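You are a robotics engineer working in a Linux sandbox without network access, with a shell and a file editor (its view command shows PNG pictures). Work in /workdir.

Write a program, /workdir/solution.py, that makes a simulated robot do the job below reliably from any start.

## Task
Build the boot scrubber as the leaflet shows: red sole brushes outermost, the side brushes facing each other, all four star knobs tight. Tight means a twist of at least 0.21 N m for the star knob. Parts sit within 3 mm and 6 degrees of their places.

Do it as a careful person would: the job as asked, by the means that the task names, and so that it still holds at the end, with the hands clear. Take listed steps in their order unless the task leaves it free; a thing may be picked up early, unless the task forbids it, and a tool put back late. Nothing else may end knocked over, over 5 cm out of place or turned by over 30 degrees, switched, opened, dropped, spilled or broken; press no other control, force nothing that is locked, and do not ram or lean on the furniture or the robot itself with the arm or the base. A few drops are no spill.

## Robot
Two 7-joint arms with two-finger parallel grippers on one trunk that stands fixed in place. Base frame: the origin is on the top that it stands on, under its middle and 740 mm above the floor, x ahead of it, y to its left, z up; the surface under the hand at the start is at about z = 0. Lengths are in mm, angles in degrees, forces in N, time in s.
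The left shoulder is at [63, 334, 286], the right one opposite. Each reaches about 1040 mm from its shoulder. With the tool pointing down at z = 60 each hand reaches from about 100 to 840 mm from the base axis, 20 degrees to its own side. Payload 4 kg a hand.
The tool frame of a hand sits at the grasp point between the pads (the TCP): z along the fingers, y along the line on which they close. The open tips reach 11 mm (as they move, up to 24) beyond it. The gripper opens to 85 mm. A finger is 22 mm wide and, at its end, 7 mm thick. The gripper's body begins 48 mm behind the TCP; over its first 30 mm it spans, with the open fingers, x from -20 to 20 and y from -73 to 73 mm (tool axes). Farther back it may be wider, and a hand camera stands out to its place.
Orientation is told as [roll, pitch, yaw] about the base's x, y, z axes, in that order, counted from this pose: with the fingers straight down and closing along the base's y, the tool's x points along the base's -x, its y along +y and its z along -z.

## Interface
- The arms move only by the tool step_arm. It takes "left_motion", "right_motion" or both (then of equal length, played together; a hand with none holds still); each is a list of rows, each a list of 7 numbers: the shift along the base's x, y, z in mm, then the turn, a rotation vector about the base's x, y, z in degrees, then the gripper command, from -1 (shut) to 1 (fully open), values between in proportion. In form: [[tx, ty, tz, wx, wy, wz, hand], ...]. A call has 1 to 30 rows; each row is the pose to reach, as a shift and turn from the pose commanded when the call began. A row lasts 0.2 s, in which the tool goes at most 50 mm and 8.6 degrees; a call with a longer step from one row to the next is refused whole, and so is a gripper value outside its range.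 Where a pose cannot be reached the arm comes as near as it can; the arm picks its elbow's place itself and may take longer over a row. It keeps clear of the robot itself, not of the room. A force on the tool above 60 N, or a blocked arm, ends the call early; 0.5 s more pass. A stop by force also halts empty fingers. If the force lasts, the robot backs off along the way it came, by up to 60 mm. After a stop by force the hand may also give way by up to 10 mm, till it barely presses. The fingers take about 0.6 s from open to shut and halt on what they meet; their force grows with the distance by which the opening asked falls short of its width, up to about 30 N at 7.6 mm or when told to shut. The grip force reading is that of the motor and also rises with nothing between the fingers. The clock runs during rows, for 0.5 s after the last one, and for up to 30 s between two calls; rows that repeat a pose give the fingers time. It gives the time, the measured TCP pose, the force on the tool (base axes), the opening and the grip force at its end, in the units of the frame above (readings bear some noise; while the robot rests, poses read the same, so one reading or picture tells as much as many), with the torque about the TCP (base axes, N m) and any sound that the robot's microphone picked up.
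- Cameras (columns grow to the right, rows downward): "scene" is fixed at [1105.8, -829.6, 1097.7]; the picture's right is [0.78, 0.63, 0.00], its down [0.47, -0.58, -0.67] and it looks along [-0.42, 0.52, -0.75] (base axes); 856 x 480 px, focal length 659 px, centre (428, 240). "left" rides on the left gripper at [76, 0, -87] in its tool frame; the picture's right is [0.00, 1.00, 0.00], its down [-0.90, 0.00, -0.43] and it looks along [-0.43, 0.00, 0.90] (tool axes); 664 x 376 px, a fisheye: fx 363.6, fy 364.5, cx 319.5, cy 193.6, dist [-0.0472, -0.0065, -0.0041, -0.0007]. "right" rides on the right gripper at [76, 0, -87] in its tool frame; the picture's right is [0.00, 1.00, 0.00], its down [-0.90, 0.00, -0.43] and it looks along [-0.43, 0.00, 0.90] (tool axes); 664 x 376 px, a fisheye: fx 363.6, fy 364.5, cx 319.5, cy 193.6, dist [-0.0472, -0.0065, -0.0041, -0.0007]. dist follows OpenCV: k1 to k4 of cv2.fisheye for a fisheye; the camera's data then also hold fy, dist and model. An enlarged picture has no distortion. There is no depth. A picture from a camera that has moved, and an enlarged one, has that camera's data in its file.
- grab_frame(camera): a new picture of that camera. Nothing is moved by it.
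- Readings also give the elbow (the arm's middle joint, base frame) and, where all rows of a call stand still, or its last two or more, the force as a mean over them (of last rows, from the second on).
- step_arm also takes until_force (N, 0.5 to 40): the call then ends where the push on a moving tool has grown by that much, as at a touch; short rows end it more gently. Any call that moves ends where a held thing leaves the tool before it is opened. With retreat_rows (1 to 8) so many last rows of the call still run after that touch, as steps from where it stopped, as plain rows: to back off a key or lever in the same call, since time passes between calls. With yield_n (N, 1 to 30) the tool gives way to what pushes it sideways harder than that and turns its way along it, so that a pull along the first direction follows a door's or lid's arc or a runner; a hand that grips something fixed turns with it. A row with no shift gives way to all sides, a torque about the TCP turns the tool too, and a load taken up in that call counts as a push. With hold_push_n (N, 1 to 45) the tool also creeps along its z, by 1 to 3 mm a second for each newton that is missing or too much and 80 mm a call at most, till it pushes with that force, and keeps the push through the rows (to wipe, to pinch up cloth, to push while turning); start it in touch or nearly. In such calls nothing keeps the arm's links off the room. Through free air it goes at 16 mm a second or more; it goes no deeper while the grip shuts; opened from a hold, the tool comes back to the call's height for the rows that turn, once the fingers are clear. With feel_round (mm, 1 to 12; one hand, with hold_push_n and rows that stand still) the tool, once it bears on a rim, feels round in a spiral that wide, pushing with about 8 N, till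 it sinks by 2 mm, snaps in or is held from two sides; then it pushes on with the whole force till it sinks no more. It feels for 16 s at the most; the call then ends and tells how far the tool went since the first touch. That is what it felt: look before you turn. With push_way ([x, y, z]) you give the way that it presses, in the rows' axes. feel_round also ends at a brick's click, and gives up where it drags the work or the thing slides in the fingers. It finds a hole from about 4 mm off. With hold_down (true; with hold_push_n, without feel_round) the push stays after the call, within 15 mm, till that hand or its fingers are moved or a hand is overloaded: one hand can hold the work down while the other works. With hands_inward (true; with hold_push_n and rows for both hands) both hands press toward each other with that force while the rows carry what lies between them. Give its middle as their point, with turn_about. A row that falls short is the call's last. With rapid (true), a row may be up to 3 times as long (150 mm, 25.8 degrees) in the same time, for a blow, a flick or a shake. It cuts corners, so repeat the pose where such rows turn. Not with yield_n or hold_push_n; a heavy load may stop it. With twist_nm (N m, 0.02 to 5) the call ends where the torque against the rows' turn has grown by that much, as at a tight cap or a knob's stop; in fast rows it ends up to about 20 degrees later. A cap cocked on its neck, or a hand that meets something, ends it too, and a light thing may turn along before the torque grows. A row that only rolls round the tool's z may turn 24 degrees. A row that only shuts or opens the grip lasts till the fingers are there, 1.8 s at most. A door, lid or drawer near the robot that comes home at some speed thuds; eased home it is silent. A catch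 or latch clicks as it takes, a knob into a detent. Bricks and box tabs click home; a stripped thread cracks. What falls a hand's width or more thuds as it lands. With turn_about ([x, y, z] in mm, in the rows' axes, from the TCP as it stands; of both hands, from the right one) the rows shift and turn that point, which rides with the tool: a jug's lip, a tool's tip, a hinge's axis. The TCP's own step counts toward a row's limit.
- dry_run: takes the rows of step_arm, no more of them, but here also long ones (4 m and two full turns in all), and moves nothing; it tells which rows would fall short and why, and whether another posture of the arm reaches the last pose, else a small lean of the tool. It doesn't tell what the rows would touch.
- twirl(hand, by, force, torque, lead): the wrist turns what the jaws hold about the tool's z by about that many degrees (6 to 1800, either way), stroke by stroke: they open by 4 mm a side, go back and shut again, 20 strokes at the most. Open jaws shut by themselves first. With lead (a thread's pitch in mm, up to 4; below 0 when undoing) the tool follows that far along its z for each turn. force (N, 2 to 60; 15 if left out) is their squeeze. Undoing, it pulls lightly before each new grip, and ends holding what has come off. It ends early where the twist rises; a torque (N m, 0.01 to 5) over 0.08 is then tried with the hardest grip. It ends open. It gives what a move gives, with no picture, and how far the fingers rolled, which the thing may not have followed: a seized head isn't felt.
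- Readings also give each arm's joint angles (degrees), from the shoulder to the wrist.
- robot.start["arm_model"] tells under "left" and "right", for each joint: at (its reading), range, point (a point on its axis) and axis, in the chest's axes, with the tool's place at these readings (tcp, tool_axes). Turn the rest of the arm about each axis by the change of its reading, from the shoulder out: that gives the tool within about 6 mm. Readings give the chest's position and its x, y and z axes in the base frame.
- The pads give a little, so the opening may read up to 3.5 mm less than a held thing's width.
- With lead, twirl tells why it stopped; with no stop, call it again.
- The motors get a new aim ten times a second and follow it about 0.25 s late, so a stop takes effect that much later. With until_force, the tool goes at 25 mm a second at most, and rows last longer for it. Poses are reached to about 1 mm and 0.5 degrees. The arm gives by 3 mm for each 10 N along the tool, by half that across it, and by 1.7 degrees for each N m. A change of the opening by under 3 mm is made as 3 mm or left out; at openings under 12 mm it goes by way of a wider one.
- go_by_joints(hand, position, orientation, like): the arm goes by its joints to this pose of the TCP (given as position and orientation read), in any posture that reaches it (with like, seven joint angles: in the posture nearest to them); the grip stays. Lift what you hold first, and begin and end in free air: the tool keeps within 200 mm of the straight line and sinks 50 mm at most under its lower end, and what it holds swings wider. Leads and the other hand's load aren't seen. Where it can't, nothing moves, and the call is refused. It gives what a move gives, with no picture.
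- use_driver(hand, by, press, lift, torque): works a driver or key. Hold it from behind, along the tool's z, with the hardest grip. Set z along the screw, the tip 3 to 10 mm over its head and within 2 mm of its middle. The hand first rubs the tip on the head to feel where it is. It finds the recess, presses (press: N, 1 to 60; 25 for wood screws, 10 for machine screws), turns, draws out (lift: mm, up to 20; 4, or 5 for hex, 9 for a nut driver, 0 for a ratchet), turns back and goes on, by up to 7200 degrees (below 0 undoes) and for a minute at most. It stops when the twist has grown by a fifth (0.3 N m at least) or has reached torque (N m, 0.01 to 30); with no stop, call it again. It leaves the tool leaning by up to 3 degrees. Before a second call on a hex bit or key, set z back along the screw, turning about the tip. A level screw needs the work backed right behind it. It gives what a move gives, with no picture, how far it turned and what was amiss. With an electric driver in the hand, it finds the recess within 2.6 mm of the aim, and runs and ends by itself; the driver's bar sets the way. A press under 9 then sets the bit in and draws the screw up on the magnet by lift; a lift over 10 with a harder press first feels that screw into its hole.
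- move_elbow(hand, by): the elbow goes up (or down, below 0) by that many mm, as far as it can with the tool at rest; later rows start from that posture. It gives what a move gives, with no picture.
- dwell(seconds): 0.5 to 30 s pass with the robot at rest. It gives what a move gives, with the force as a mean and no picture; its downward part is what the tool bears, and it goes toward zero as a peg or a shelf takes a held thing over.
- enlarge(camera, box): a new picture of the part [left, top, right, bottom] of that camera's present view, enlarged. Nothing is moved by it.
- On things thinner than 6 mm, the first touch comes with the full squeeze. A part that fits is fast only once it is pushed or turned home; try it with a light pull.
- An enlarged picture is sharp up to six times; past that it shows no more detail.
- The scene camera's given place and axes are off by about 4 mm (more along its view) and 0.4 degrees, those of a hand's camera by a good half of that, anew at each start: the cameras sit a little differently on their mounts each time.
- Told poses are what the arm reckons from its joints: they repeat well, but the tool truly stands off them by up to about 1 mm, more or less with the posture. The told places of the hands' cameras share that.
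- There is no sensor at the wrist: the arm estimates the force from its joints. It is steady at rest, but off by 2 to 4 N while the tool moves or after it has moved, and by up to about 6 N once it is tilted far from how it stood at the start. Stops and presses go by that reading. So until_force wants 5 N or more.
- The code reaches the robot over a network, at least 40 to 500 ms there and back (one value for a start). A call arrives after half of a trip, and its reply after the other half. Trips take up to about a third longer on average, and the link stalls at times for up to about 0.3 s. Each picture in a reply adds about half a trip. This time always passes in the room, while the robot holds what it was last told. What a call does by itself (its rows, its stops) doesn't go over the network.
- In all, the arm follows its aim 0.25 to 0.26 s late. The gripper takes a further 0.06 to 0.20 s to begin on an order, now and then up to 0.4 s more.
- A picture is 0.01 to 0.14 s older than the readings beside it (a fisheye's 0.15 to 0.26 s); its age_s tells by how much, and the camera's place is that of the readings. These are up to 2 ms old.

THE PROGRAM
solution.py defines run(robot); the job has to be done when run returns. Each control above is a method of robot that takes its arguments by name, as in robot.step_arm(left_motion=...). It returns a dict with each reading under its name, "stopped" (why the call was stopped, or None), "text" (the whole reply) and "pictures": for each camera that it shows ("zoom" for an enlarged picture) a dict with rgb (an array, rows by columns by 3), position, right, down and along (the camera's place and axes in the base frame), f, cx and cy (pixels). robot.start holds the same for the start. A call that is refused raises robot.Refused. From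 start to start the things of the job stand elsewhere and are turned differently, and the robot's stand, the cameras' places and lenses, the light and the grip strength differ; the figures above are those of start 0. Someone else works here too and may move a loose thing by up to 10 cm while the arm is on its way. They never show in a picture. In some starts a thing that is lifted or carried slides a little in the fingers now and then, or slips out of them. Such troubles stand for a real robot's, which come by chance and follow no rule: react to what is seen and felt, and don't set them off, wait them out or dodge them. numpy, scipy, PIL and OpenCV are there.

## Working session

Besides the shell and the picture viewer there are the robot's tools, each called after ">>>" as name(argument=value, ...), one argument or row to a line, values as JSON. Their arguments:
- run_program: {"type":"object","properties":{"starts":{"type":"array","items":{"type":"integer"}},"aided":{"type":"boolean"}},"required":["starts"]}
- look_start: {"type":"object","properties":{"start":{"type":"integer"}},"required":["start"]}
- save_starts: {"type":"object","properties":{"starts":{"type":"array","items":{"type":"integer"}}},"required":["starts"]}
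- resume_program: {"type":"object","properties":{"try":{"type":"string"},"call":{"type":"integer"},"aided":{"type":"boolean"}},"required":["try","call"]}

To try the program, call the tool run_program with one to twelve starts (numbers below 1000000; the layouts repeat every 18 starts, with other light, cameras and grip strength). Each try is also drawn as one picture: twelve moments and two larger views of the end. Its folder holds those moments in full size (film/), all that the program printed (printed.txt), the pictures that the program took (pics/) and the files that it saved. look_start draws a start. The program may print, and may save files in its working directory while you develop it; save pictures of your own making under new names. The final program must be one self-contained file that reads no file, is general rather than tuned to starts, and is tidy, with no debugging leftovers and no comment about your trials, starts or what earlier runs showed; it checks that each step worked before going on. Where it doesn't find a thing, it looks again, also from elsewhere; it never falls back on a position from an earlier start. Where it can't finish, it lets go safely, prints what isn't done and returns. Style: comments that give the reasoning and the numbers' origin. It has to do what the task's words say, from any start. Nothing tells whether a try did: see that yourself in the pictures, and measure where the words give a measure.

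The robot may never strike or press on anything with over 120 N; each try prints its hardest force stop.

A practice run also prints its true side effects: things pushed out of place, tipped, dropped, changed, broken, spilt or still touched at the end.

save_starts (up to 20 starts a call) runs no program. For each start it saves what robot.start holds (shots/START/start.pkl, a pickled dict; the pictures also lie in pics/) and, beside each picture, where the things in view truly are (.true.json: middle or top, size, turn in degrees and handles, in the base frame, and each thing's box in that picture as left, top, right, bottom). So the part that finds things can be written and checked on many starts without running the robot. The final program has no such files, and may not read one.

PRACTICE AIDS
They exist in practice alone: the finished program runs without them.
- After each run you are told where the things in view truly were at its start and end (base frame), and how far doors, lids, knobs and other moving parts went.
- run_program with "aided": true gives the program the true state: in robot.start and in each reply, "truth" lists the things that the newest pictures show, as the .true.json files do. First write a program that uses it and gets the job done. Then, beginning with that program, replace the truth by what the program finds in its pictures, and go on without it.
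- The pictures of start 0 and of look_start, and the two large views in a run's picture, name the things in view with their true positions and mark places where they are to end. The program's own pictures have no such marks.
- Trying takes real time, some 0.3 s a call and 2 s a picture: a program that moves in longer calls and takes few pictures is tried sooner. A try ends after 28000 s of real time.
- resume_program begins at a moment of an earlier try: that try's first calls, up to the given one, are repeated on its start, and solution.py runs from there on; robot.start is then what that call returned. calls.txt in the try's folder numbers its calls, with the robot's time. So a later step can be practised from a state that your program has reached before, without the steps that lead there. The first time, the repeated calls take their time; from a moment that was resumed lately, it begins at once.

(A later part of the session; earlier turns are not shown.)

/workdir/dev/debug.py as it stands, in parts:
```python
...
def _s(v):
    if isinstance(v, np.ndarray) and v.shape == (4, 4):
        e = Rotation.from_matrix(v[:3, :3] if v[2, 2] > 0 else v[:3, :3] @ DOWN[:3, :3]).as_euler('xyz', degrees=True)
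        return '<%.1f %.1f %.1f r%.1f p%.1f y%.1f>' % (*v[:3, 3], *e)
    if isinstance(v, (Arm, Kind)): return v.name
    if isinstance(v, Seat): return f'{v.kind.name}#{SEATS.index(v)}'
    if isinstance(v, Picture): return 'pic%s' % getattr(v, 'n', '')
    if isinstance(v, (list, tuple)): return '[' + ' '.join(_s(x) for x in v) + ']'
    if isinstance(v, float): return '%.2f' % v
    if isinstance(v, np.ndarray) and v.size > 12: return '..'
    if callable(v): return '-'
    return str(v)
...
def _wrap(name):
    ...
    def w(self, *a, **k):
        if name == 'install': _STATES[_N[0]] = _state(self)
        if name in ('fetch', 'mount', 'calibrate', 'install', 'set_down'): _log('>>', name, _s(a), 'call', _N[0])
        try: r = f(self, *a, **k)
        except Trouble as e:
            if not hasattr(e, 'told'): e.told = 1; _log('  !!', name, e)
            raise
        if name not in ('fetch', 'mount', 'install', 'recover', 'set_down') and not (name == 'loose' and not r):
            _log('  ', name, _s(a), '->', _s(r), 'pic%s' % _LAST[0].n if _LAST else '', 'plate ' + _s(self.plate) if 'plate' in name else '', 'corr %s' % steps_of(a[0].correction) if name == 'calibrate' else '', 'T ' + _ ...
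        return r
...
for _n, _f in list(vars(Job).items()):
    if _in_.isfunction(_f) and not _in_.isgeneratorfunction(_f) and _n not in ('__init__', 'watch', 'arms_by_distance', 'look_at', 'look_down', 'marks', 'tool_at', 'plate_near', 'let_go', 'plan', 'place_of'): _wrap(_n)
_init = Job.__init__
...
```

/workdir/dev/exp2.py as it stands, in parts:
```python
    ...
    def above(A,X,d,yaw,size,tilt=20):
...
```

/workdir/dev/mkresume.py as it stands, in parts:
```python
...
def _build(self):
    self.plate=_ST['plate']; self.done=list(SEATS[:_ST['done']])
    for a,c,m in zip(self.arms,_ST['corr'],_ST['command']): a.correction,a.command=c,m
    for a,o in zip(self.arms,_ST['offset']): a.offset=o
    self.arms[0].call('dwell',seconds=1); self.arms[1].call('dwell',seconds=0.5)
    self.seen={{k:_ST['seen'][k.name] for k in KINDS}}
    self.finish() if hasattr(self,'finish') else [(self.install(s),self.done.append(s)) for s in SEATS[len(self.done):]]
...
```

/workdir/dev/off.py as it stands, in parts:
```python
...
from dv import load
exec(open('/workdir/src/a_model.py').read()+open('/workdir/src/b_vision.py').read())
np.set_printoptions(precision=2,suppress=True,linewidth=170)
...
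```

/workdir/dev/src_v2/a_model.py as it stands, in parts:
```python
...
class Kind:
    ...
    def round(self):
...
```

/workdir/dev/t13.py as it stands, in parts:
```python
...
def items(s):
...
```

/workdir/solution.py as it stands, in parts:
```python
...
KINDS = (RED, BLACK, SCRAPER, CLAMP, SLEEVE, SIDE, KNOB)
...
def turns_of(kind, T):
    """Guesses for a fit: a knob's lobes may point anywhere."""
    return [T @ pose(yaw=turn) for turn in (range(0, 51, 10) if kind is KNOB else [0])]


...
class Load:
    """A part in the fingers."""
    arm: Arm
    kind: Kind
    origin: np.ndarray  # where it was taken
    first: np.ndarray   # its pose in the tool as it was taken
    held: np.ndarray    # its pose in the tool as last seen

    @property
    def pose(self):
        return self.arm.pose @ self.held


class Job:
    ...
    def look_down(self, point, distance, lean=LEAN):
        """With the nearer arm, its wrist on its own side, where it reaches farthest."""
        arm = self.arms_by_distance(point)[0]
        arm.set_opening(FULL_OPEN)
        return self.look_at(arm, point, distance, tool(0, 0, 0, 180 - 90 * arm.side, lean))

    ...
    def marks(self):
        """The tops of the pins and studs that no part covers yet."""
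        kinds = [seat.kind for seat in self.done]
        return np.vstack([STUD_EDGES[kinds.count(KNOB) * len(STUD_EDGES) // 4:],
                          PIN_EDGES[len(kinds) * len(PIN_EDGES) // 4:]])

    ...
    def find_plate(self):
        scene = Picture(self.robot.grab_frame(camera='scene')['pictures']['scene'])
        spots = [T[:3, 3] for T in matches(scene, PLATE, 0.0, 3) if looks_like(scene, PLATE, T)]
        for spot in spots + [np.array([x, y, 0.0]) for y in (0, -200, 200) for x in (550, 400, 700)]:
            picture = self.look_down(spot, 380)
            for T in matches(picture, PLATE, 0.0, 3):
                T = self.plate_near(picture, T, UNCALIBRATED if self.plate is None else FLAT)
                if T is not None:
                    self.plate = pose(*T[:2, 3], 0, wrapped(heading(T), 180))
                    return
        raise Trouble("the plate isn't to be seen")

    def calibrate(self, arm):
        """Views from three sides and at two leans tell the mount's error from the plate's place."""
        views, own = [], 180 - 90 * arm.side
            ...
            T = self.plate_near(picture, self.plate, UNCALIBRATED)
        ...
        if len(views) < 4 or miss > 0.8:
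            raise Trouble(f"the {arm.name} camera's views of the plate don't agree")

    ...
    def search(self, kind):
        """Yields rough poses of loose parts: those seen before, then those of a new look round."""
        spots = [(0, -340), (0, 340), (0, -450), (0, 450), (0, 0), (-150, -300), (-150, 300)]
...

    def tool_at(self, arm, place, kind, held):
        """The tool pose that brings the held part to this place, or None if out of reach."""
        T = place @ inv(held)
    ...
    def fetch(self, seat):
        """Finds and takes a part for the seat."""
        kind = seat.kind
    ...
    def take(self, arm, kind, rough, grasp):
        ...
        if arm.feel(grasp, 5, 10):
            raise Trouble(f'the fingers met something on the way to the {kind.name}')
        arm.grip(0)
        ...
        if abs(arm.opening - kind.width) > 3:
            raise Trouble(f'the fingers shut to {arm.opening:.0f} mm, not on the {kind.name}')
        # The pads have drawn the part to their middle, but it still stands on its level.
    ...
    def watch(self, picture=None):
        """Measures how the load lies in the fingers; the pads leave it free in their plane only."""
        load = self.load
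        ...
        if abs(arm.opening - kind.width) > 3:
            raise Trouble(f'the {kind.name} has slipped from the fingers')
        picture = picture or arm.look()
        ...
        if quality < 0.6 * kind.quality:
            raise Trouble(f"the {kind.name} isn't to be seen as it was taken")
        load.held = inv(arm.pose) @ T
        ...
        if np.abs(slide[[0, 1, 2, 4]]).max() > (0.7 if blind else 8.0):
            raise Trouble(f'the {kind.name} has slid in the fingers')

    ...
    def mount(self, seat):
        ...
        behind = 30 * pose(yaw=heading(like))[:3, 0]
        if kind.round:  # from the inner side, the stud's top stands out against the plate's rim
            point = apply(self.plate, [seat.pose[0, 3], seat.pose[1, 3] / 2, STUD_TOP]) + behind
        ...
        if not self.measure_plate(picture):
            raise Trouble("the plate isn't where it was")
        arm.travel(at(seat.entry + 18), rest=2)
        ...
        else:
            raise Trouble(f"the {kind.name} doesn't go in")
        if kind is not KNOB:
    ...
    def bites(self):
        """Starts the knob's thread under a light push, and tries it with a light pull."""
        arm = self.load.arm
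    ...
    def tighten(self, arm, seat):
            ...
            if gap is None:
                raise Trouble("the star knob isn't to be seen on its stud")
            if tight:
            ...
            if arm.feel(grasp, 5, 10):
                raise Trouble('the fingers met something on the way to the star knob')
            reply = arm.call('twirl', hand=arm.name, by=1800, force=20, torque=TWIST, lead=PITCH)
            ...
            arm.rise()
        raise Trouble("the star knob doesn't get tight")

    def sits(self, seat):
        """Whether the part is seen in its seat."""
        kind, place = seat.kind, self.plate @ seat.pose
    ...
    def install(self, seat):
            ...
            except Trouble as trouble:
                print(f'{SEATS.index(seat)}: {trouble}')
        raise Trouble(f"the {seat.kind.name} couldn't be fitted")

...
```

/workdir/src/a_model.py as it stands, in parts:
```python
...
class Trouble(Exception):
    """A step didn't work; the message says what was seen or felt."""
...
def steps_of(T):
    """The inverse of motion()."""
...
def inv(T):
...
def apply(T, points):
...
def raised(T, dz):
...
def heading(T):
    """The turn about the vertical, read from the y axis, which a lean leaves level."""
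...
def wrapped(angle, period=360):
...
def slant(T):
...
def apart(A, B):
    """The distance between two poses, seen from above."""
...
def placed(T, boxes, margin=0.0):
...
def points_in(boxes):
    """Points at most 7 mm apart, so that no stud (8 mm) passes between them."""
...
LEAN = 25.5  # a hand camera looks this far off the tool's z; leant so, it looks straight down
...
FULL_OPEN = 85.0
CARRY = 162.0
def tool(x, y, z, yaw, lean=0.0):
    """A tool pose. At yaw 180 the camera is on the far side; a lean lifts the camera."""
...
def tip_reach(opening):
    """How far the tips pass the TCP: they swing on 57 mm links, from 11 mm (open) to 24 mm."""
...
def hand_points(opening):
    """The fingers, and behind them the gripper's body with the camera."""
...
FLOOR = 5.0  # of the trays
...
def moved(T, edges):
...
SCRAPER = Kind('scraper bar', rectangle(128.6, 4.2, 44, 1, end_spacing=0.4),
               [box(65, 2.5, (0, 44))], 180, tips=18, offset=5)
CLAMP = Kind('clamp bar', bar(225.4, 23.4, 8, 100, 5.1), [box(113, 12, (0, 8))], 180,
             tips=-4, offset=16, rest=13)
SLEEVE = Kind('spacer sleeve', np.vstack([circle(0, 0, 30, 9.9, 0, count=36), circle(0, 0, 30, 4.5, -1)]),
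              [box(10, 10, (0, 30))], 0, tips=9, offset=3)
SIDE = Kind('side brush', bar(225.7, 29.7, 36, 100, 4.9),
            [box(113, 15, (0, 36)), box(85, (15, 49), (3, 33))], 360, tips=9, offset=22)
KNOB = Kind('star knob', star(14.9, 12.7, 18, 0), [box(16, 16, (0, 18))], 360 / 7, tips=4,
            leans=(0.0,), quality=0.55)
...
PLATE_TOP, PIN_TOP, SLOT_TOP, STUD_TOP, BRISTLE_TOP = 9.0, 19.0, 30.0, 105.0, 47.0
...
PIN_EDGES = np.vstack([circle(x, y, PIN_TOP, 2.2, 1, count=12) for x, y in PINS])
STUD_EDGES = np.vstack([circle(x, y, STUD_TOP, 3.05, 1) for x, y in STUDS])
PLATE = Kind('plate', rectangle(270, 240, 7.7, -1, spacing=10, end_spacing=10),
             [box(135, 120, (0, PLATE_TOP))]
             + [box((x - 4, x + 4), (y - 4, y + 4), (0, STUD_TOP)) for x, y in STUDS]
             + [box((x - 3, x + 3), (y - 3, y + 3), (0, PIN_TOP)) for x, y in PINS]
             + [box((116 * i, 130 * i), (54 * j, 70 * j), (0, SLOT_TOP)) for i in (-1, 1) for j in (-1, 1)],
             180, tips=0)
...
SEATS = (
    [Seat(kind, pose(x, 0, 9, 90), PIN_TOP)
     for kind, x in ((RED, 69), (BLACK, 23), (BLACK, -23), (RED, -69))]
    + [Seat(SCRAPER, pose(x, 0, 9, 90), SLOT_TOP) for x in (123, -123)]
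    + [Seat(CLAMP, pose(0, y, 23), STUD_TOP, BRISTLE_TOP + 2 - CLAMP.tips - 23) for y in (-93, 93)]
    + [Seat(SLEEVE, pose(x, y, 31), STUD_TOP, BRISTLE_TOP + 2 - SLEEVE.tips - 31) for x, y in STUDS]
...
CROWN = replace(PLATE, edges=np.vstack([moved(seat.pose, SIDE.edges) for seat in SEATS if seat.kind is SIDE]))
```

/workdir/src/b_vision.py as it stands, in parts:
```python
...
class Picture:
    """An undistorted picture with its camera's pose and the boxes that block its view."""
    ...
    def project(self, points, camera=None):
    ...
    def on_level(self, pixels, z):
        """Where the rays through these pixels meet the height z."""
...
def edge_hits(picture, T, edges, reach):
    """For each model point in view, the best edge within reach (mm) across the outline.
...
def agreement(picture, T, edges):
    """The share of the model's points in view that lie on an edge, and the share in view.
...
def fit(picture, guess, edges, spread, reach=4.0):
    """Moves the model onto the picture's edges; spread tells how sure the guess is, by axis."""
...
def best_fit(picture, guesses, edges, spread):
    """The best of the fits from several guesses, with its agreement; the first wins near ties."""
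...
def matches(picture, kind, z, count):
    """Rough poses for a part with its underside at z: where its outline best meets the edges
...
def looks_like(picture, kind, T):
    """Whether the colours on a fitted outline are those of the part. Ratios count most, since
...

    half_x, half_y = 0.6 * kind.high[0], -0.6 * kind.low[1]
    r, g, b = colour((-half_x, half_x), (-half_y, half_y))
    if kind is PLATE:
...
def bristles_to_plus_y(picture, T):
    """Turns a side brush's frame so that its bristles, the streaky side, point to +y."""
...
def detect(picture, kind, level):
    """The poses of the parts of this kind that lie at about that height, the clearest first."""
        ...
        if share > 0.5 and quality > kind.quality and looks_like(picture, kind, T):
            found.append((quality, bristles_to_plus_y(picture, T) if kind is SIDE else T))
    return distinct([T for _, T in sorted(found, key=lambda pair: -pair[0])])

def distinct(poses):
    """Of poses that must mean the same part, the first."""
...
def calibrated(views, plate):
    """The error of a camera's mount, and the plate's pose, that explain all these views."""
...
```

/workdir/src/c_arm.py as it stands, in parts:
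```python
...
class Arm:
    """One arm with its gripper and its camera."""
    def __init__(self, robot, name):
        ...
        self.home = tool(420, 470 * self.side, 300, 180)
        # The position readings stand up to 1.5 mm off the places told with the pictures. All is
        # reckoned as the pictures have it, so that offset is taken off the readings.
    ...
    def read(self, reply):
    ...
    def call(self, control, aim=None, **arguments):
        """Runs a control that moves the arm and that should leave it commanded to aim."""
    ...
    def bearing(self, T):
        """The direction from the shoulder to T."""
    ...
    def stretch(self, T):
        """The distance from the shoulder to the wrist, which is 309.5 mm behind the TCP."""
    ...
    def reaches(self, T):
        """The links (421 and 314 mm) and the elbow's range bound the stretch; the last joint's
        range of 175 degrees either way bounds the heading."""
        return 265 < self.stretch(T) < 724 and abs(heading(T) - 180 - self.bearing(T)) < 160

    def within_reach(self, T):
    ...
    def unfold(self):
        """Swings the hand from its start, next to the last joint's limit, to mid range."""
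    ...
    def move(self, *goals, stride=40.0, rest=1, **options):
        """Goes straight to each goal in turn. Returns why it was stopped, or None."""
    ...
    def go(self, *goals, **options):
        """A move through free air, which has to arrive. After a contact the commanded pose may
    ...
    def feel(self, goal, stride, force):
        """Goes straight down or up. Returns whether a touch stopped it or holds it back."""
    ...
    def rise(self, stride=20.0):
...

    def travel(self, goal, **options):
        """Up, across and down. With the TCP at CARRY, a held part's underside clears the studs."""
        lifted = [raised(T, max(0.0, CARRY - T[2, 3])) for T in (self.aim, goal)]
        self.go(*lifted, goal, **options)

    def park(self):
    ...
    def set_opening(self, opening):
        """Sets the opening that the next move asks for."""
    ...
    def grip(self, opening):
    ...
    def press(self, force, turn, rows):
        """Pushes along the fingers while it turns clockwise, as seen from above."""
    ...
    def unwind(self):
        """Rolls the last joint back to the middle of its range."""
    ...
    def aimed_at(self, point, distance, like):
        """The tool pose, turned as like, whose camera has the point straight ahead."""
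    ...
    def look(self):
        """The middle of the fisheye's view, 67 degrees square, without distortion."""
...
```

View /workdir/pics/a.png

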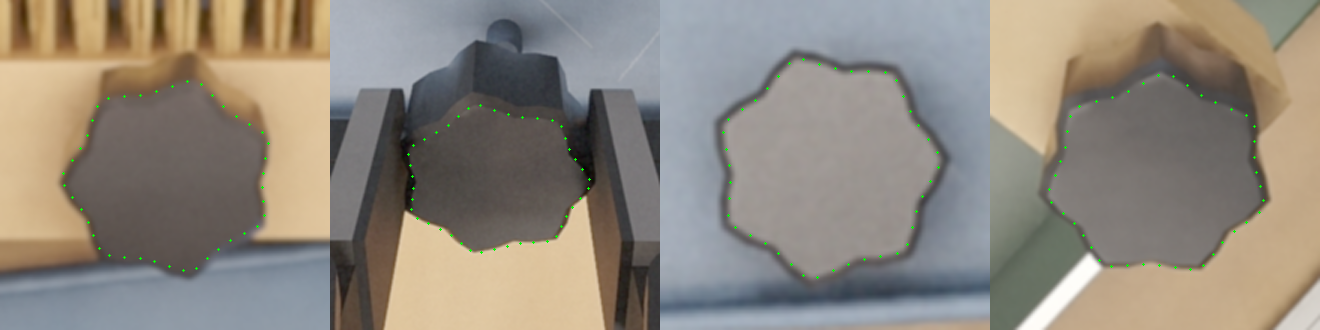

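```bash
cd /workdir && python3 - <<'E'
def sub(f,a,b):
    s=open(f).read(); assert s.count(a)==1,(f,a,s.count(a)); open(f,'w').write(s.replace(a,b))
B='src/b_vision.py'
sub(B,"    half_x, half_y = 0.6 * kind.high[0], -0.6 * kind.low[1]\n","    half_x, half_y = (0.5 if kind is KNOB else 0.6) * kind.boxes[0][1, :2]\n")
sub(B,"""            found.append((quality, bristles_to_plus_y(picture, T) if kind is SIDE else T))
""","""            if kind.round:  # its chamfer makes it look larger in some lights, so the level holds
                top = picture.project(apply(T, [[0, 0, kind.top]]))
                T = pose(*picture.on_level(top, level + kind.top)[0, :2], level, heading(T))
            found.append((quality, bristles_to_plus_y(picture, T) if kind is SIDE else T))
""")
E
cat > src/d_job.py <<'E'


# ---------------------------------------------------------------------------------- the job

# How sure a pose is, by axis (see fit).
FLAT = (5, 5, 0.01, 0.01, 0.01, 1)  # a thing that lies at a known height
CALIBRATED = (5, 5, 2, 0.01, 0.01, 1)  # the plate: the camera's height is off by up to 1 mm
UNCALIBRATED = (10, 10, 5, 0.3, 0.3, 2)

LEVELS = (0.0, FLOOR, PLATE_TOP, CLAMP.rest, 97.0)  # parts lie flat there; 97 is a side brush's top
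HEAPS = (20.0, 33.0, BRISTLE_TOP, 97.0)  # a fallen part may lie on others
PITCH = 1.25  # of the M8 studs
TWIST = 0.35  # N m: well over the 0.21 asked, and under what the pads can hold (over 0.5)
# Where a part doesn't go in: shifts along and across it, and turns that move its ends as much.
NUDGES = [pose(x, y, 0, yaw) for x, y, yaw in (
    (0, 0, 0), (1, 0, 0), (-1, 0, 0), (0, 1, 0), (0, -1, 0), (0, 0, 0.5), (0, 0, -0.5),
    (0, 0, 0), (1.4, 1.4, 0), (-1.4, -1.4, 0), (1.4, -1.4, 0), (-1.4, 1.4, 0))]


@dataclass
class Grasp:
    arm: Arm
    point: np.ndarray  # between the lowest corners of the finger tips
    yaw: float
    lean: float
    width: float
    opening: float = FULL_OPEN

    @property
    def pose(self):
        tips = tool(*self.point, self.yaw, self.lean)  # a finger is 22 mm wide
        return raised(tips, 11 * np.sin(np.radians(self.lean))) @ pose(z=-tip_reach(self.width))

    def room(self, obstacles):
        return room(apply(self.pose, hand_points(self.opening)), obstacles)


def grasp_of(arm, kind, T, yaw, lean):
    """How a part lying at T is taken for mounting."""
    point = apply(T, [0, (kind.low[1] + kind.high[1]) / 2, kind.tips]) - kind.offset * pose(yaw=yaw)[:3, 0]
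    point[2] = max(point[2], min(T[2, 3], FLOOR) + 1.5)
    return Grasp(arm, point, yaw, lean, kind.width, kind.width + 14)


def shallow_grasps(arm, kind, T, yaw):
    """Holds anywhere along a part by the bare last 6 mm of the pads, which need the least room."""
    for x in np.arange(kind.low[0] + 8, kind.high[0] - 7, 8):
        for z in {high[2] - 6 for _, high in kind.boxes}:
            between_pads = [b for b in kind.boxes if abs(x) < b[1, 0] + 11 and z < b[1, 2]]
            if between_pads and all(abs(abs(x) - b[1, 0] - 4) > 7 for b in between_pads):
                low, high = np.min(between_pads, (0, 1))[1], np.max(between_pads, (0, 1))[1]
                yield Grasp(arm, apply(T, [x, (low + high) / 2, z]), yaw, 0, high - low, high - low + 5)


def turns_of(kind, T):
    """Guesses for a fit: a knob's lobes may point anywhere."""
    return [T @ pose(yaw=turn) for turn in (range(0, 51, 10) if kind is KNOB else [0])]


def lies_flat(T):
    return slant(T) < 0.01 and np.isclose(T[2, 3], LEVELS).any()


@dataclass
class Load:
    """A part in the fingers."""
    arm: Arm
    kind: Kind
    origin: np.ndarray  # where it was taken
    first: np.ndarray   # its pose in the tool as it was taken
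    held: np.ndarray    # its pose in the tool as last seen

    @property
    def pose(self):
        return self.arm.pose @ self.held


class Job:
    def __init__(self, robot):
        self.robot = robot
        self.arms = [Arm(robot, name) for name in ('right', 'left')]
        self.plate = None
        self.done = []   # the seats that are filled
        self.seen = {seat.kind: [] for seat in SEATS}  # loose parts, as last seen
        self.load = None
        self.berth = None  # a free and flat place for the part in work
        self.nudges = cycle(NUDGES)

    # ------------------------------------------------------------------------------ looking

    def built(self, margin=0.0):
        """The boxes of the parts that are mounted."""
        return [b for seat in self.done for b in placed(self.plate @ seat.pose, seat.kind.boxes, margin)]

    def obstacles(self):
        loose = [b for kind, poses in self.seen.items() for T in poses for b in placed(T, kind.boxes)]
        return [] if self.plate is None else placed(self.plate, PLATE.boxes) + self.built() + loose

    def arms_by_distance(self, point):
        return sorted(self.arms, key=lambda arm: np.linalg.norm(arm.shoulder[:2] - point[:2]))

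    def make_way(self, arm):
        for other in self.arms:
            if other is not arm:
                other.park()

    def look_at(self, arm, point, distance, like):
        goal = arm.aimed_at(point, distance, like)
        while room(apply(goal, hand_points(FULL_OPEN)), self.obstacles()) < 10:
            goal = raised(goal, 10)
        self.make_way(arm)
        arm.travel(goal, rest=2)
        return arm.look()

    def look_down(self, point, distance):
        """With the nearer arm, its wrist on its own side, where it reaches farthest."""
        arm = self.arms_by_distance(point)[0]
        arm.set_opening(FULL_OPEN)
        return self.look_at(arm, point, distance, tool(0, 0, 0, 180 - 90 * arm.side, LEAN))

    # ------------------------------------------------------------------------------ the plate

    def count(self, kind):
        return sum(seat.kind is kind for seat in self.done)

    def marks(self):
        """The tops of the pins and studs that no part covers yet."""
        return np.vstack([STUD_EDGES[self.count(KNOB) * len(STUD_EDGES) // 4:],
                          PIN_EDGES[len(self.done) * len(PIN_EDGES) // 4:]])

    def outline(self):
        return CROWN if self.count(SIDE) == 2 else PLATE

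    def fit_marks(self, picture, guess, spread):
        """Fits the marks, which are exact, with a little help from the outline. Returns None if
        they aren't there."""
        edges = np.vstack([self.marks(), self.outline().edges * [1, 1, 1, 1, 1, 1, 1, 0.05]])
        T = fit(picture, pose(*guess[:2, 3], 0, heading(guess)), edges, spread, 2.5)
        return T if agreement(picture, T, self.marks())[0] > 0.6 else None

    def plate_near(self, picture, guess, spread):
        """The outline is found from farther off than the marks."""
        return self.fit_marks(picture, fit(picture, guess, self.outline().edges, spread, 8.0), spread)

    def find_plate(self):
        scene = Picture(self.robot.grab_frame(camera='scene')['pictures']['scene'])
        spots = [T[:3, 3] for T in matches(scene, PLATE, 0.0, 3) if looks_like(scene, PLATE, T)]
        if self.plate is not None:
            spots.insert(0, self.plate[:3, 3])
        for spot in spots + [np.array([x, y, 0.0]) for y in (0, -200, 200) for x in (550, 400, 700)]:
            picture = self.look_down(spot, 380)
            for T in matches(picture, self.outline(), 0.0, 3):
                T = pose(*T[:2, 3], 0, wrapped(heading(T), 180))
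                T = self.plate_near(picture, T, UNCALIBRATED if self.plate is None else CALIBRATED)
                if T is not None:
                    self.plate = pose(*T[:2, 3], 0, heading(T))
                    return
        raise Trouble("the plate isn't to be seen")

    def calibrate(self, arm):
        """Views from three sides and at two leans tell the mount's error from the plate's place."""
        views, own = [], 180 - 90 * arm.side
        for yaw, lean in ((own, LEAN), (own, 5), (180, LEAN), (180, 0), (360 - own, 0)):
            picture = self.look_at(arm, apply(self.plate, [0, 0, 50]), 280, tool(0, 0, 0, yaw, lean))
            T = self.plate_near(picture, self.plate, UNCALIBRATED)
            if T is not None:
                views.append((picture, edge_hits(picture, T, self.marks(), 0.6)))
                arm.correction, self.plate, miss = calibrated(views, self.plate)
        if len(views) < 4 or miss > 0.8:
            raise Trouble(f"the {arm.name} camera's views of the plate don't agree")

    def measure_plate(self, picture):
        """Whether the plate is still in its place. Where the light hides the marks, the outline
        tells that much."""
        T = self.fit_marks(picture, self.plate, CALIBRATED)
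        if T is not None:
            self.plate = T
            return True
        T = fit(picture, self.plate, self.outline().edges, CALIBRATED, 2.5)
        return agreement(picture, T, self.outline().edges)[0] > 0.35 and apart(T, self.plate) < 2.5

    # ------------------------------------------------------------------------------ loose parts

    def loose(self, picture, kind, level):
        """What is built hides itself and all behind it from the search."""
        picture.blocks += self.built(2.0)
        return detect(picture, kind, level)

    def search(self, kind):
        """Yields rough poses of loose parts: those seen before, then those of a new look round."""
        spots = [(0, -340), (0, 340), (0, 0), (0, -480), (0, 480), (-150, -300), (-150, 300)]
        while True:
            while self.seen[kind]:
                yield self.seen[kind].pop(0)
            if not spots:
                return
            picture = self.look_down(apply(self.plate, [*spots.pop(0), 0]), 420)
            for other in {seat.kind for seat in SEATS if seat not in self.done}:
                self.seen[other] = distinct(self.loose(picture, other, other.rest) + self.seen[other])
            # One that lies on others goes first.
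            heaped = [T for level in HEAPS for T in self.loose(picture, kind, level) if T[2, 3] > kind.rest + 5]
            self.seen[kind] = distinct(self.seen[kind][::-1] + heaped)[::-1]

    def inspect(self, kind, rough):
        """Measures the part from close by. Returns None if it isn't there any more."""
        picture = self.look_down(apply(rough, [0, 0, kind.top]), 170 if kind.round else 230)
        found = sorted(self.loose(picture, kind, rough[2, 3]), key=lambda T: apart(T, rough))
        there = bool(found) and apart(found[0], rough) < 15
        self.seen[kind] = distinct(found + self.seen[kind])[there:]
        if not there:
            return None
        T = found[0]
        level = min(LEVELS, key=lambda z: abs(z - T[2, 3]) - 2 * (z == kind.rest))
        if abs(T[2, 3] - level) > 3.5 or slant(T) > 2:
            return T
        return fit(picture, pose(*T[:2, 3], level, heading(T)), kind.edges, FLAT, 2.0)

    def tool_at(self, arm, place, kind, held):
        """The tool pose that brings the held part to this place, or None if out of reach."""
        T = place @ inv(held)
        turns = [180 + arm.bearing(place) - heading(T)] if kind.round else np.arange(0, 360, kind.period)
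        poses = sorted((place @ pose(yaw=turn) @ inv(held) for turn in turns),
                       key=lambda T: abs(heading(T) - 180 + 45 * arm.side))
        return next((T for T in poses if arm.reaches(T)), None)

    def yaws(self, arm, kind, T):
        """The headings of the hand that suit a part, best first."""
        axes = [heading(T)]
        if kind.round:  # they stand in rows along the plate, with the tray's rim close beside them
            axes = heading(self.plate) + np.array([90, 45, 135, 0])
        yaws = [yaw for axis in axes for yaw in
                sorted([axis % 360, (axis + 180) % 360], key=lambda yaw: abs(yaw - 180 + 90 * arm.side))]
        if kind is KNOB:  # one pad on a lobe and the other on two, so that it doesn't turn in them
            yaws = [yaw + wrapped(heading(T) - 90 - yaw, kind.period / 2) for yaw in yaws]
        return yaws

    def plan(self, kind, T, place):
        """A grasp with room for the hand that can bring the part from T to the place, or None."""
        obstacles = self.obstacles()
        for arm in self.arms_by_distance(T[:3, 3]):
            for lean in kind.leans:
                for yaw in self.yaws(arm, kind, T):
                    grasp = grasp_of(arm, kind, T, yaw, lean)
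                    if arm.reaches(grasp.pose) and self.tool_at(arm, place, kind, inv(grasp.pose) @ T) is not None:
                        for grasp.opening in kind.width + np.array([14, 10, 6]):
                            if grasp.room(obstacles) > (1.5 if grasp.opening > kind.width + 6 else 0):
                                return grasp
        return None

    def fetch(self, seat):
        """Finds and takes a part for the seat."""
        kind, place = seat.kind, self.plate @ seat.pose
        for rough in islice(self.search(kind), 12):
            T = self.inspect(kind, rough)
            if T is None:
                continue
            if not lies_flat(T) and self.berth is not None:
                places = [self.berth]  # only a part that lay flat is sure to sit well in the pads
            elif kind is KNOB:  # what the near arm can't bring to its stud, it hands on
                places = [place, self.plate @ pose(0, -93, 97)]
            else:
                places = [place]
            for goal in places:
                grasp = self.plan(kind, T, goal)
                if grasp is not None:
                    if self.take(kind, T, grasp):
                        if goal is place:
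                            return
                        if lies_flat(T):
                            self.watch()
                        self.set_down(goal)
                    break
            else:
                self.pull_clear(kind, T)
        raise Trouble(f'no {kind.name} is to be had')

    def close_on(self, kind, T, grasp):
        """Looks once more from just above, goes down and grips. Returns where the part lies, or
        None if it has been moved."""
        arm = grasp.arm
        self.make_way(arm)
        arm.set_opening(grasp.opening)
        arm.travel(raised(grasp.pose, kind.high[2] + 15), rest=2)
        picture = arm.look()
        now, quality = best_fit(picture, [T], kind.edges, FLAT)
        if quality < 0.6 * kind.quality and lies_flat(T):
            self.seen[kind].insert(0, T)
            return None
        goal = pose(*(now - T)[:2, 3]) @ grasp.pose if lies_flat(T) else grasp.pose
        if arm.feel(goal, 5, 10):
            if arm.pose[2, 3] > goal[2, 3] + 6:
                raise Trouble(f'the fingers met something on the way to the {kind.name}')
            arm.go(raised(arm.aim, 1.5))  # a tip stands on the tray's rim, a rail or a clip
        arm.grip(0)
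        if abs(arm.opening - grasp.width) > 3:
            raise Trouble(f'the fingers shut to {arm.opening:.0f} mm, not on the {kind.name}')
        return now

    def take(self, kind, T, grasp):
        arm, flat = grasp.arm, lies_flat(T)
        T = self.close_on(kind, T, grasp)
        if T is None:
            return False
        # The pads have drawn the part to their middle, but it still stands on its level.
        T, _ = best_fit(arm.look(), turns_of(kind, T), kind.edges, (4, 4, 0.01, 0.01, 0.01, 3))
        self.load = Load(arm, kind, T, inv(arm.pose) @ T, inv(arm.pose) @ T)
        if self.berth is None and flat:
            # A round part wouldn't find its peg again; the tray's floor beside it is free.
            inward = -np.sign(apply(inv(self.plate), T[:3, 3])[1]) * self.plate[:2, 1]
            self.berth = pose(*50 * inward * kind.round) @ T
        arm.go(raised(arm.aim, 30), stride=10, rest=0)
        return True

    def pull_clear(self, kind, T):
        """Draws a part that lies too close to another a little aside, so that the fingers fit."""
        obstacles = self.obstacles()
        arm = self.arms_by_distance(T[:3, 3])[0]
        yaw = self.yaws(arm, kind, T)[0]
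        grasps = [grasp for grasp in shallow_grasps(arm, kind, T, yaw) if arm.reaches(grasp.pose)]
        if kind.round or not grasps:
            return

        def worth(shift):  # room counts up to 4 mm, and short ways are better
            moved_to = T @ pose(*shift)
            body = apply(raised(moved_to, 3), points_in(kind.boxes))
            gap = grasp_of(arm, kind, moved_to, yaw, LEAN).room(obstacles)
            return min(gap, room(body, obstacles), 4) - 0.05 * np.linalg.norm(shift)

        shift = max(((x, y) for x in (0, -20, 20) for y in range(-24, 25, 4)), key=worth)
        grasp = max(grasps, key=lambda grasp: min(grasp.room(obstacles), 3)
                    - 0.005 * np.linalg.norm(grasp.point - T[:3, 3]))
        if shift == (0, 0) or grasp.room(obstacles) < 0 or self.close_on(kind, T, grasp) is None:
            return
        way = pose(*T[:3, :3] @ [*shift, 0])
        start = arm.aim
        arm.move(raised(start, 2), raised(way @ start, 2), way @ start, stride=4, until_force=15)
        arm.grip(grasp.opening)
        arm.rise()
        self.seen[kind].insert(0, way @ T)

    def watch(self, picture=None):
        """Measures how the load lies in the fingers; the pads leave it free in their plane only."""
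        load = self.load
        arm, kind = load.arm, load.kind
        if abs(arm.opening - kind.width) > 3:
            raise Trouble(f'the {kind.name} has slipped from the fingers')
        picture = picture or arm.look()
        # The scraper's narrow top tells nothing of its depth, but any slide moves its end.
        blind = kind in (SCRAPER, KNOB)
        depth = 0.01 if blind else 4
        spread = (4, 4 if kind.round else 1, depth, 0.01, 0.01 if kind.round else depth, 3)
        guesses = [raised(load.pose, -drop) for drop in ((0,) if blind else (0, 6, 12))]
        T, quality = best_fit(picture, guesses, kind.edges, spread)
        if quality < 0.6 * kind.quality:
            raise Trouble(f"the {kind.name} isn't to be seen as it was taken")
        load.held = inv(arm.pose) @ T
        slide = steps_of(inv(load.first) @ load.held)
        if np.abs(slide[[0, 1, 2, 4]]).max() > (0.7 if blind else 8.0):
            raise Trouble(f'the {kind.name} has slid in the fingers')

    def set_down(self, place):
        """Carries the load high and lowers it by feel, as it may hang lower than known."""
        arm, kind = self.load.arm, self.load.kind
        goal = self.tool_at(arm, place, kind, self.load.held)
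        if goal is None:
            goal = place @ inv(self.load.held)
        arm.travel(raised(goal, 45), CARRY + 25, rest=2)
        arm.feel(raised(goal, -4), 4, 10)
        self.seen[kind].insert(0, place)
        self.let_go()

    def let_go(self):
        arm, kind = self.load.arm, self.load.kind
        arm.grip(kind.width + 5)  # next to a mounted sole brush there is room for no more
        self.load = None
        arm.rise()

    # ------------------------------------------------------------------------------ mounting

    def over(self, seat, z, nudge=np.eye(4)):
        """The tool pose that holds the load over its seat, with its underside at z."""
        load = self.load
        place = raised(self.plate @ seat.pose @ nudge, z - seat.pose[2, 3])
        T = self.tool_at(load.arm, place, load.kind, load.held)
        if T is None:
            raise Trouble(f"the {load.kind.name}'s seat is out of reach")
        return T

    def sinks(self, seat, z, nudge, stride, force):
        """Lowers the load to z. A bar with one end on a pin turns in the pads at little force,
        so its higher end has to be down as well."""
        load = self.load
        load.arm.feel(self.over(seat, z, nudge), stride, force)
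        if load.kind is not SLEEVE:  # a stud that comes through a sleeve hides its top
            self.watch()
        T = inv(self.plate) @ load.pose
        return T[2, 3] + load.kind.high[0] * abs(T[2, 0]) < z + 3

    def bites(self, seat, nudge):
        """Starts the knob's thread under a light push, and tries it with a light pull."""
        arm = self.load.arm
        arm.feel(self.over(seat, seat.entry - 7, nudge), 2, 8)
        arm.press(8, 150, 15)
        height = arm.pose[2, 3]
        arm.move(raised(arm.aim, 11), stride=1.5, until_force=20)
        return arm.pose[2, 3] < height + 2.5

    def mount(self, seat):
        load = self.load
        arm, kind = load.arm, load.kind
        like = self.over(seat, seat.pose[2, 3])
        behind = 30 * pose(yaw=heading(like))[:3, 0]
        if kind.round:  # from the inner side, the stud's top stands out against the plate's rim
            point = apply(self.plate, [seat.pose[0, 3], seat.pose[1, 3] / 2, STUD_TOP]) + behind
        else:  # the far studs show on both sides of the load
            point = self.plate[:3, 3] - behind
        picture = self.look_at(arm, point, 200 if kind.round else 300, like)
        self.watch(picture)
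        picture.blocks += placed(load.pose, kind.boxes, 1.0)
        if not self.measure_plate(picture):
            raise Trouble("the plate isn't where it was")
        arm.travel(self.over(seat, seat.entry + 18), rest=2)
        self.watch()
        for nudge in islice(self.nudges, 7):
            arm.go(self.over(seat, seat.entry + 3, nudge), stride=4, rest=2)
            if kind is KNOB:
                is_in = self.bites(seat, nudge)
            else:
                is_in = self.sinks(seat, seat.entry - 7, nudge, 2, 8) \
                    and self.sinks(seat, seat.pose[2, 3] + seat.release, nudge, 4, 12)
            if is_in:
                return self.let_go()
            ends = load.kind.high[0] * abs(load.pose[2, 0])
            arm.go(raised(arm.aim, max(10, seat.entry + 5 + ends - load.pose[2, 3])), stride=4, rest=0)
        raise Trouble(f"the {kind.name} doesn't go in")

    def knob_gap(self, seat):
        """The arm for a knob, and how high the knob stands over its seat (None if it isn't on its
        stud). Seen aslant, a height shifts it off the stud."""
        place = self.plate @ seat.pose
        arm = self.arms_by_distance(place[:3, 3])[0]
        arm.unwind()
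        arm.set_opening(FULL_OPEN)
        picture = self.look_at(arm, apply(place, [0, 0, KNOB.top]), 150, tool(0, 0, 0, 180 + arm.bearing(place)))
        guesses = [raised(T, z) for z in (0, 4, 8) for T in turns_of(KNOB, place)]
        T, quality = best_fit(picture, guesses, KNOB.edges, (0.3, 0.3, 5, 0.01, 0.01, 3))
        return arm, T[2, 3] - place[2, 3] if quality > 0.4 else None

    def tighten(self, seat):
        """Turns the knob till it is seen down on the brush and twice stops at the twist."""
        place = self.plate @ seat.pose
        stops = 0
        for _ in range(9):  # a call turns by about 900 degrees, and the whole way is 2100
            arm, gap = self.knob_gap(seat)
            if gap is None:
                raise Trouble("the star knob isn't to be seen on its stud")
            grasp = grasp_of(arm, KNOB, raised(place, max(0.0, gap)), 180 + arm.bearing(place), 0)
            arm.set_opening(grasp.opening)
            arm.go(raised(grasp.pose, 22), rest=2)
            if arm.feel(grasp.pose, 5, 10):
                raise Trouble('the fingers met something on the way to the star knob')
            # A knob that stops well over its seat is cross-threaded: it goes back a little.
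            way = -1 if stops == 2 else 1
            reply = arm.call('twirl', hand=arm.name, by=1800 if way > 0 else -150, force=20,
                             torque=TWIST * (1 if way > 0 else 2), lead=way * PITCH)
            stops = stops + 1 if way > 0 and 'twist' in (reply['stopped'] or '') else 0
            arm.set_opening(grasp.opening)
            arm.rise()
            if stops == 2 and gap < 3:
                return
        raise Trouble("the star knob doesn't get tight")

    def sits(self, seat):
        """Whether the part is seen in its seat."""
        kind, place = seat.kind, self.plate @ seat.pose
        if kind is KNOB:
            return self.knob_gap(seat)[1] is not None
        picture = self.look_down(apply(place, [0, 0, kind.top]), 150 if kind.round else 230)
        T, quality = best_fit(picture, [place], kind.edges, (3, 3, 5, 0.01, 0.01, 3))
        self.last = steps_of(inv(place) @ T), quality
        return quality > 0.4 and np.abs(steps_of(inv(place) @ T)[:3]).max() < 3

    # ------------------------------------------------------------------------------ the whole

    def free_hands(self):
        """A part still held goes to its berth, to be taken afresh, and both hands come up."""
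        if self.load is not None:
            arm = self.load.arm
            arm.move(rest=3)  # fingers that lost their part take that long to shut
            if arm.opening > 2.5:
                arm.rise(stride=10)
                self.set_down(self.load.origin if self.berth is None else self.berth)
            self.load = None
        for arm in self.arms:
            if arm.aim[2, 3] < CARRY - 5:
                arm.grip(arm.opening + 5)
                arm.rise()

    def install(self, seat):
        self.berth, self.nudges = None, cycle(NUDGES)
        for attempt in range(8):
            try:
                if attempt:  # whatever went wrong may have moved things
                    self.free_hands()
                    self.seen = {kind: [] for kind in self.seen}
                    if not self.measure_plate(self.look_down(self.plate[:3, 3], 380)):
                        self.find_plate()
                if not (attempt and self.sits(seat)):
                    self.fetch(seat)
                    self.mount(seat)
                    if seat.kind is not KNOB and not self.sits(seat):
                        raise Trouble(f"the {seat.kind.name} isn't seen in its seat")
                if seat.kind is KNOB:
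                    self.tighten(seat)
                return
            except Trouble as trouble:
                print(f'{SEATS.index(seat)}: {trouble}')
        raise Trouble(f"the {seat.kind.name} couldn't be fitted")

    def build(self):
        for arm in self.arms:
            arm.unfold()
        self.find_plate()
        for arm in self.arms:
            self.calibrate(arm)
        for seat in SEATS:
            self.install(seat)
            self.done.append(seat)

    def leave(self):
        self.free_hands()
        for arm in self.arms:
            arm.park()


def run(robot):
    job = Job(robot)
    for step in (job.build, job.leave):
        try:
            step()
        except Trouble as trouble:
            print(f'Stopped: {trouble}.')
    missing = [seat.kind.name for seat in SEATS if seat not in job.done]
    print('Not done: ' + ', '.join(missing) if missing else 'The boot scrubber is built.')
E
python3 - <<'E'
def sub(f,a,b):
    s=open(f).read(); assert s.count(a)==1,(f,a,s.count(a)); open(f,'w').write(s.replace(a,b))
C='/workdir/src/c_arm.py'
sub(C,'''        range of 175 degrees either way bounds the heading."""
        return 265 < self.stretch(T) < 724 and abs(heading(T) - 180 - self.bearing(T)) < 160
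''','''        range of 175 degrees either way bounds the heading. The way there comes from above."""
        return all(265 < self.stretch(T) < 724 for T in (T, raised(T, CARRY - T[2, 3]))) \\
            and abs(heading(T) - 180 - self.bearing(T)) < 160
''')
sub(C,'''    def travel(self, goal, **options):
        """Up, across and down. With the TCP at CARRY, a held part's underside clears the studs."""
        lifted = [raised(T, max(0.0, CARRY - T[2, 3])) for T in (self.aim, goal)]
        self.go(*lifted, goal, **options)
''','''    def travel(self, goal, height=CARRY, **options):
        """Up, across and down. With the TCP at CARRY, a held part's underside clears the studs."""
        lifted = [raised(T, max(0.0, height - T[2, 3])) for T in (self.aim, goal)]
        self.go(*lifted, goal, **options)
''')
D='/workdir/dev/debug.py'
sub(D,"'plan', 'place_of')","'plan', 'built', 'obstacles', 'make_way', 'count', 'outline', 'fit_marks', 'yaws', 'over', 'close_on')")
sub(D,"    if isinstance(v, Picture)","    if isinstance(v, Grasp): return f'G({v.arm.name[0]} {v.point.round(1)} y{v.yaw:.0f} l{v.lean:.0f} w{v.width:.0f}/{v.opening:.0f})'\n    if isinstance(v, Picture)")
sub(D,"'install', 'set_down'): _log","'install', 'set_down', 'pull_clear'): _log")
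sub(D,"'recover', 'set_down')","'free_hands', 'set_down', 'pull_clear')")
sub(D,"'T ' + _s(self.load.origin) if name == 'take' and self.load else ''","''")
sub(D,"        if name not in ('fetch', 'mount', 'install'","        if name == 'sinks': a = (a[1], steps_of(a[2])[[0, 1, 5]])\n        if name not in ('fetch', 'mount', 'install'")
sub('/workdir/dev/mkresume.py',"for k in KINDS}}","for k in self.seen}}")
E
cd /workdir; ./build.sh dev/debug.py
```

```text
1301 solution.py
```

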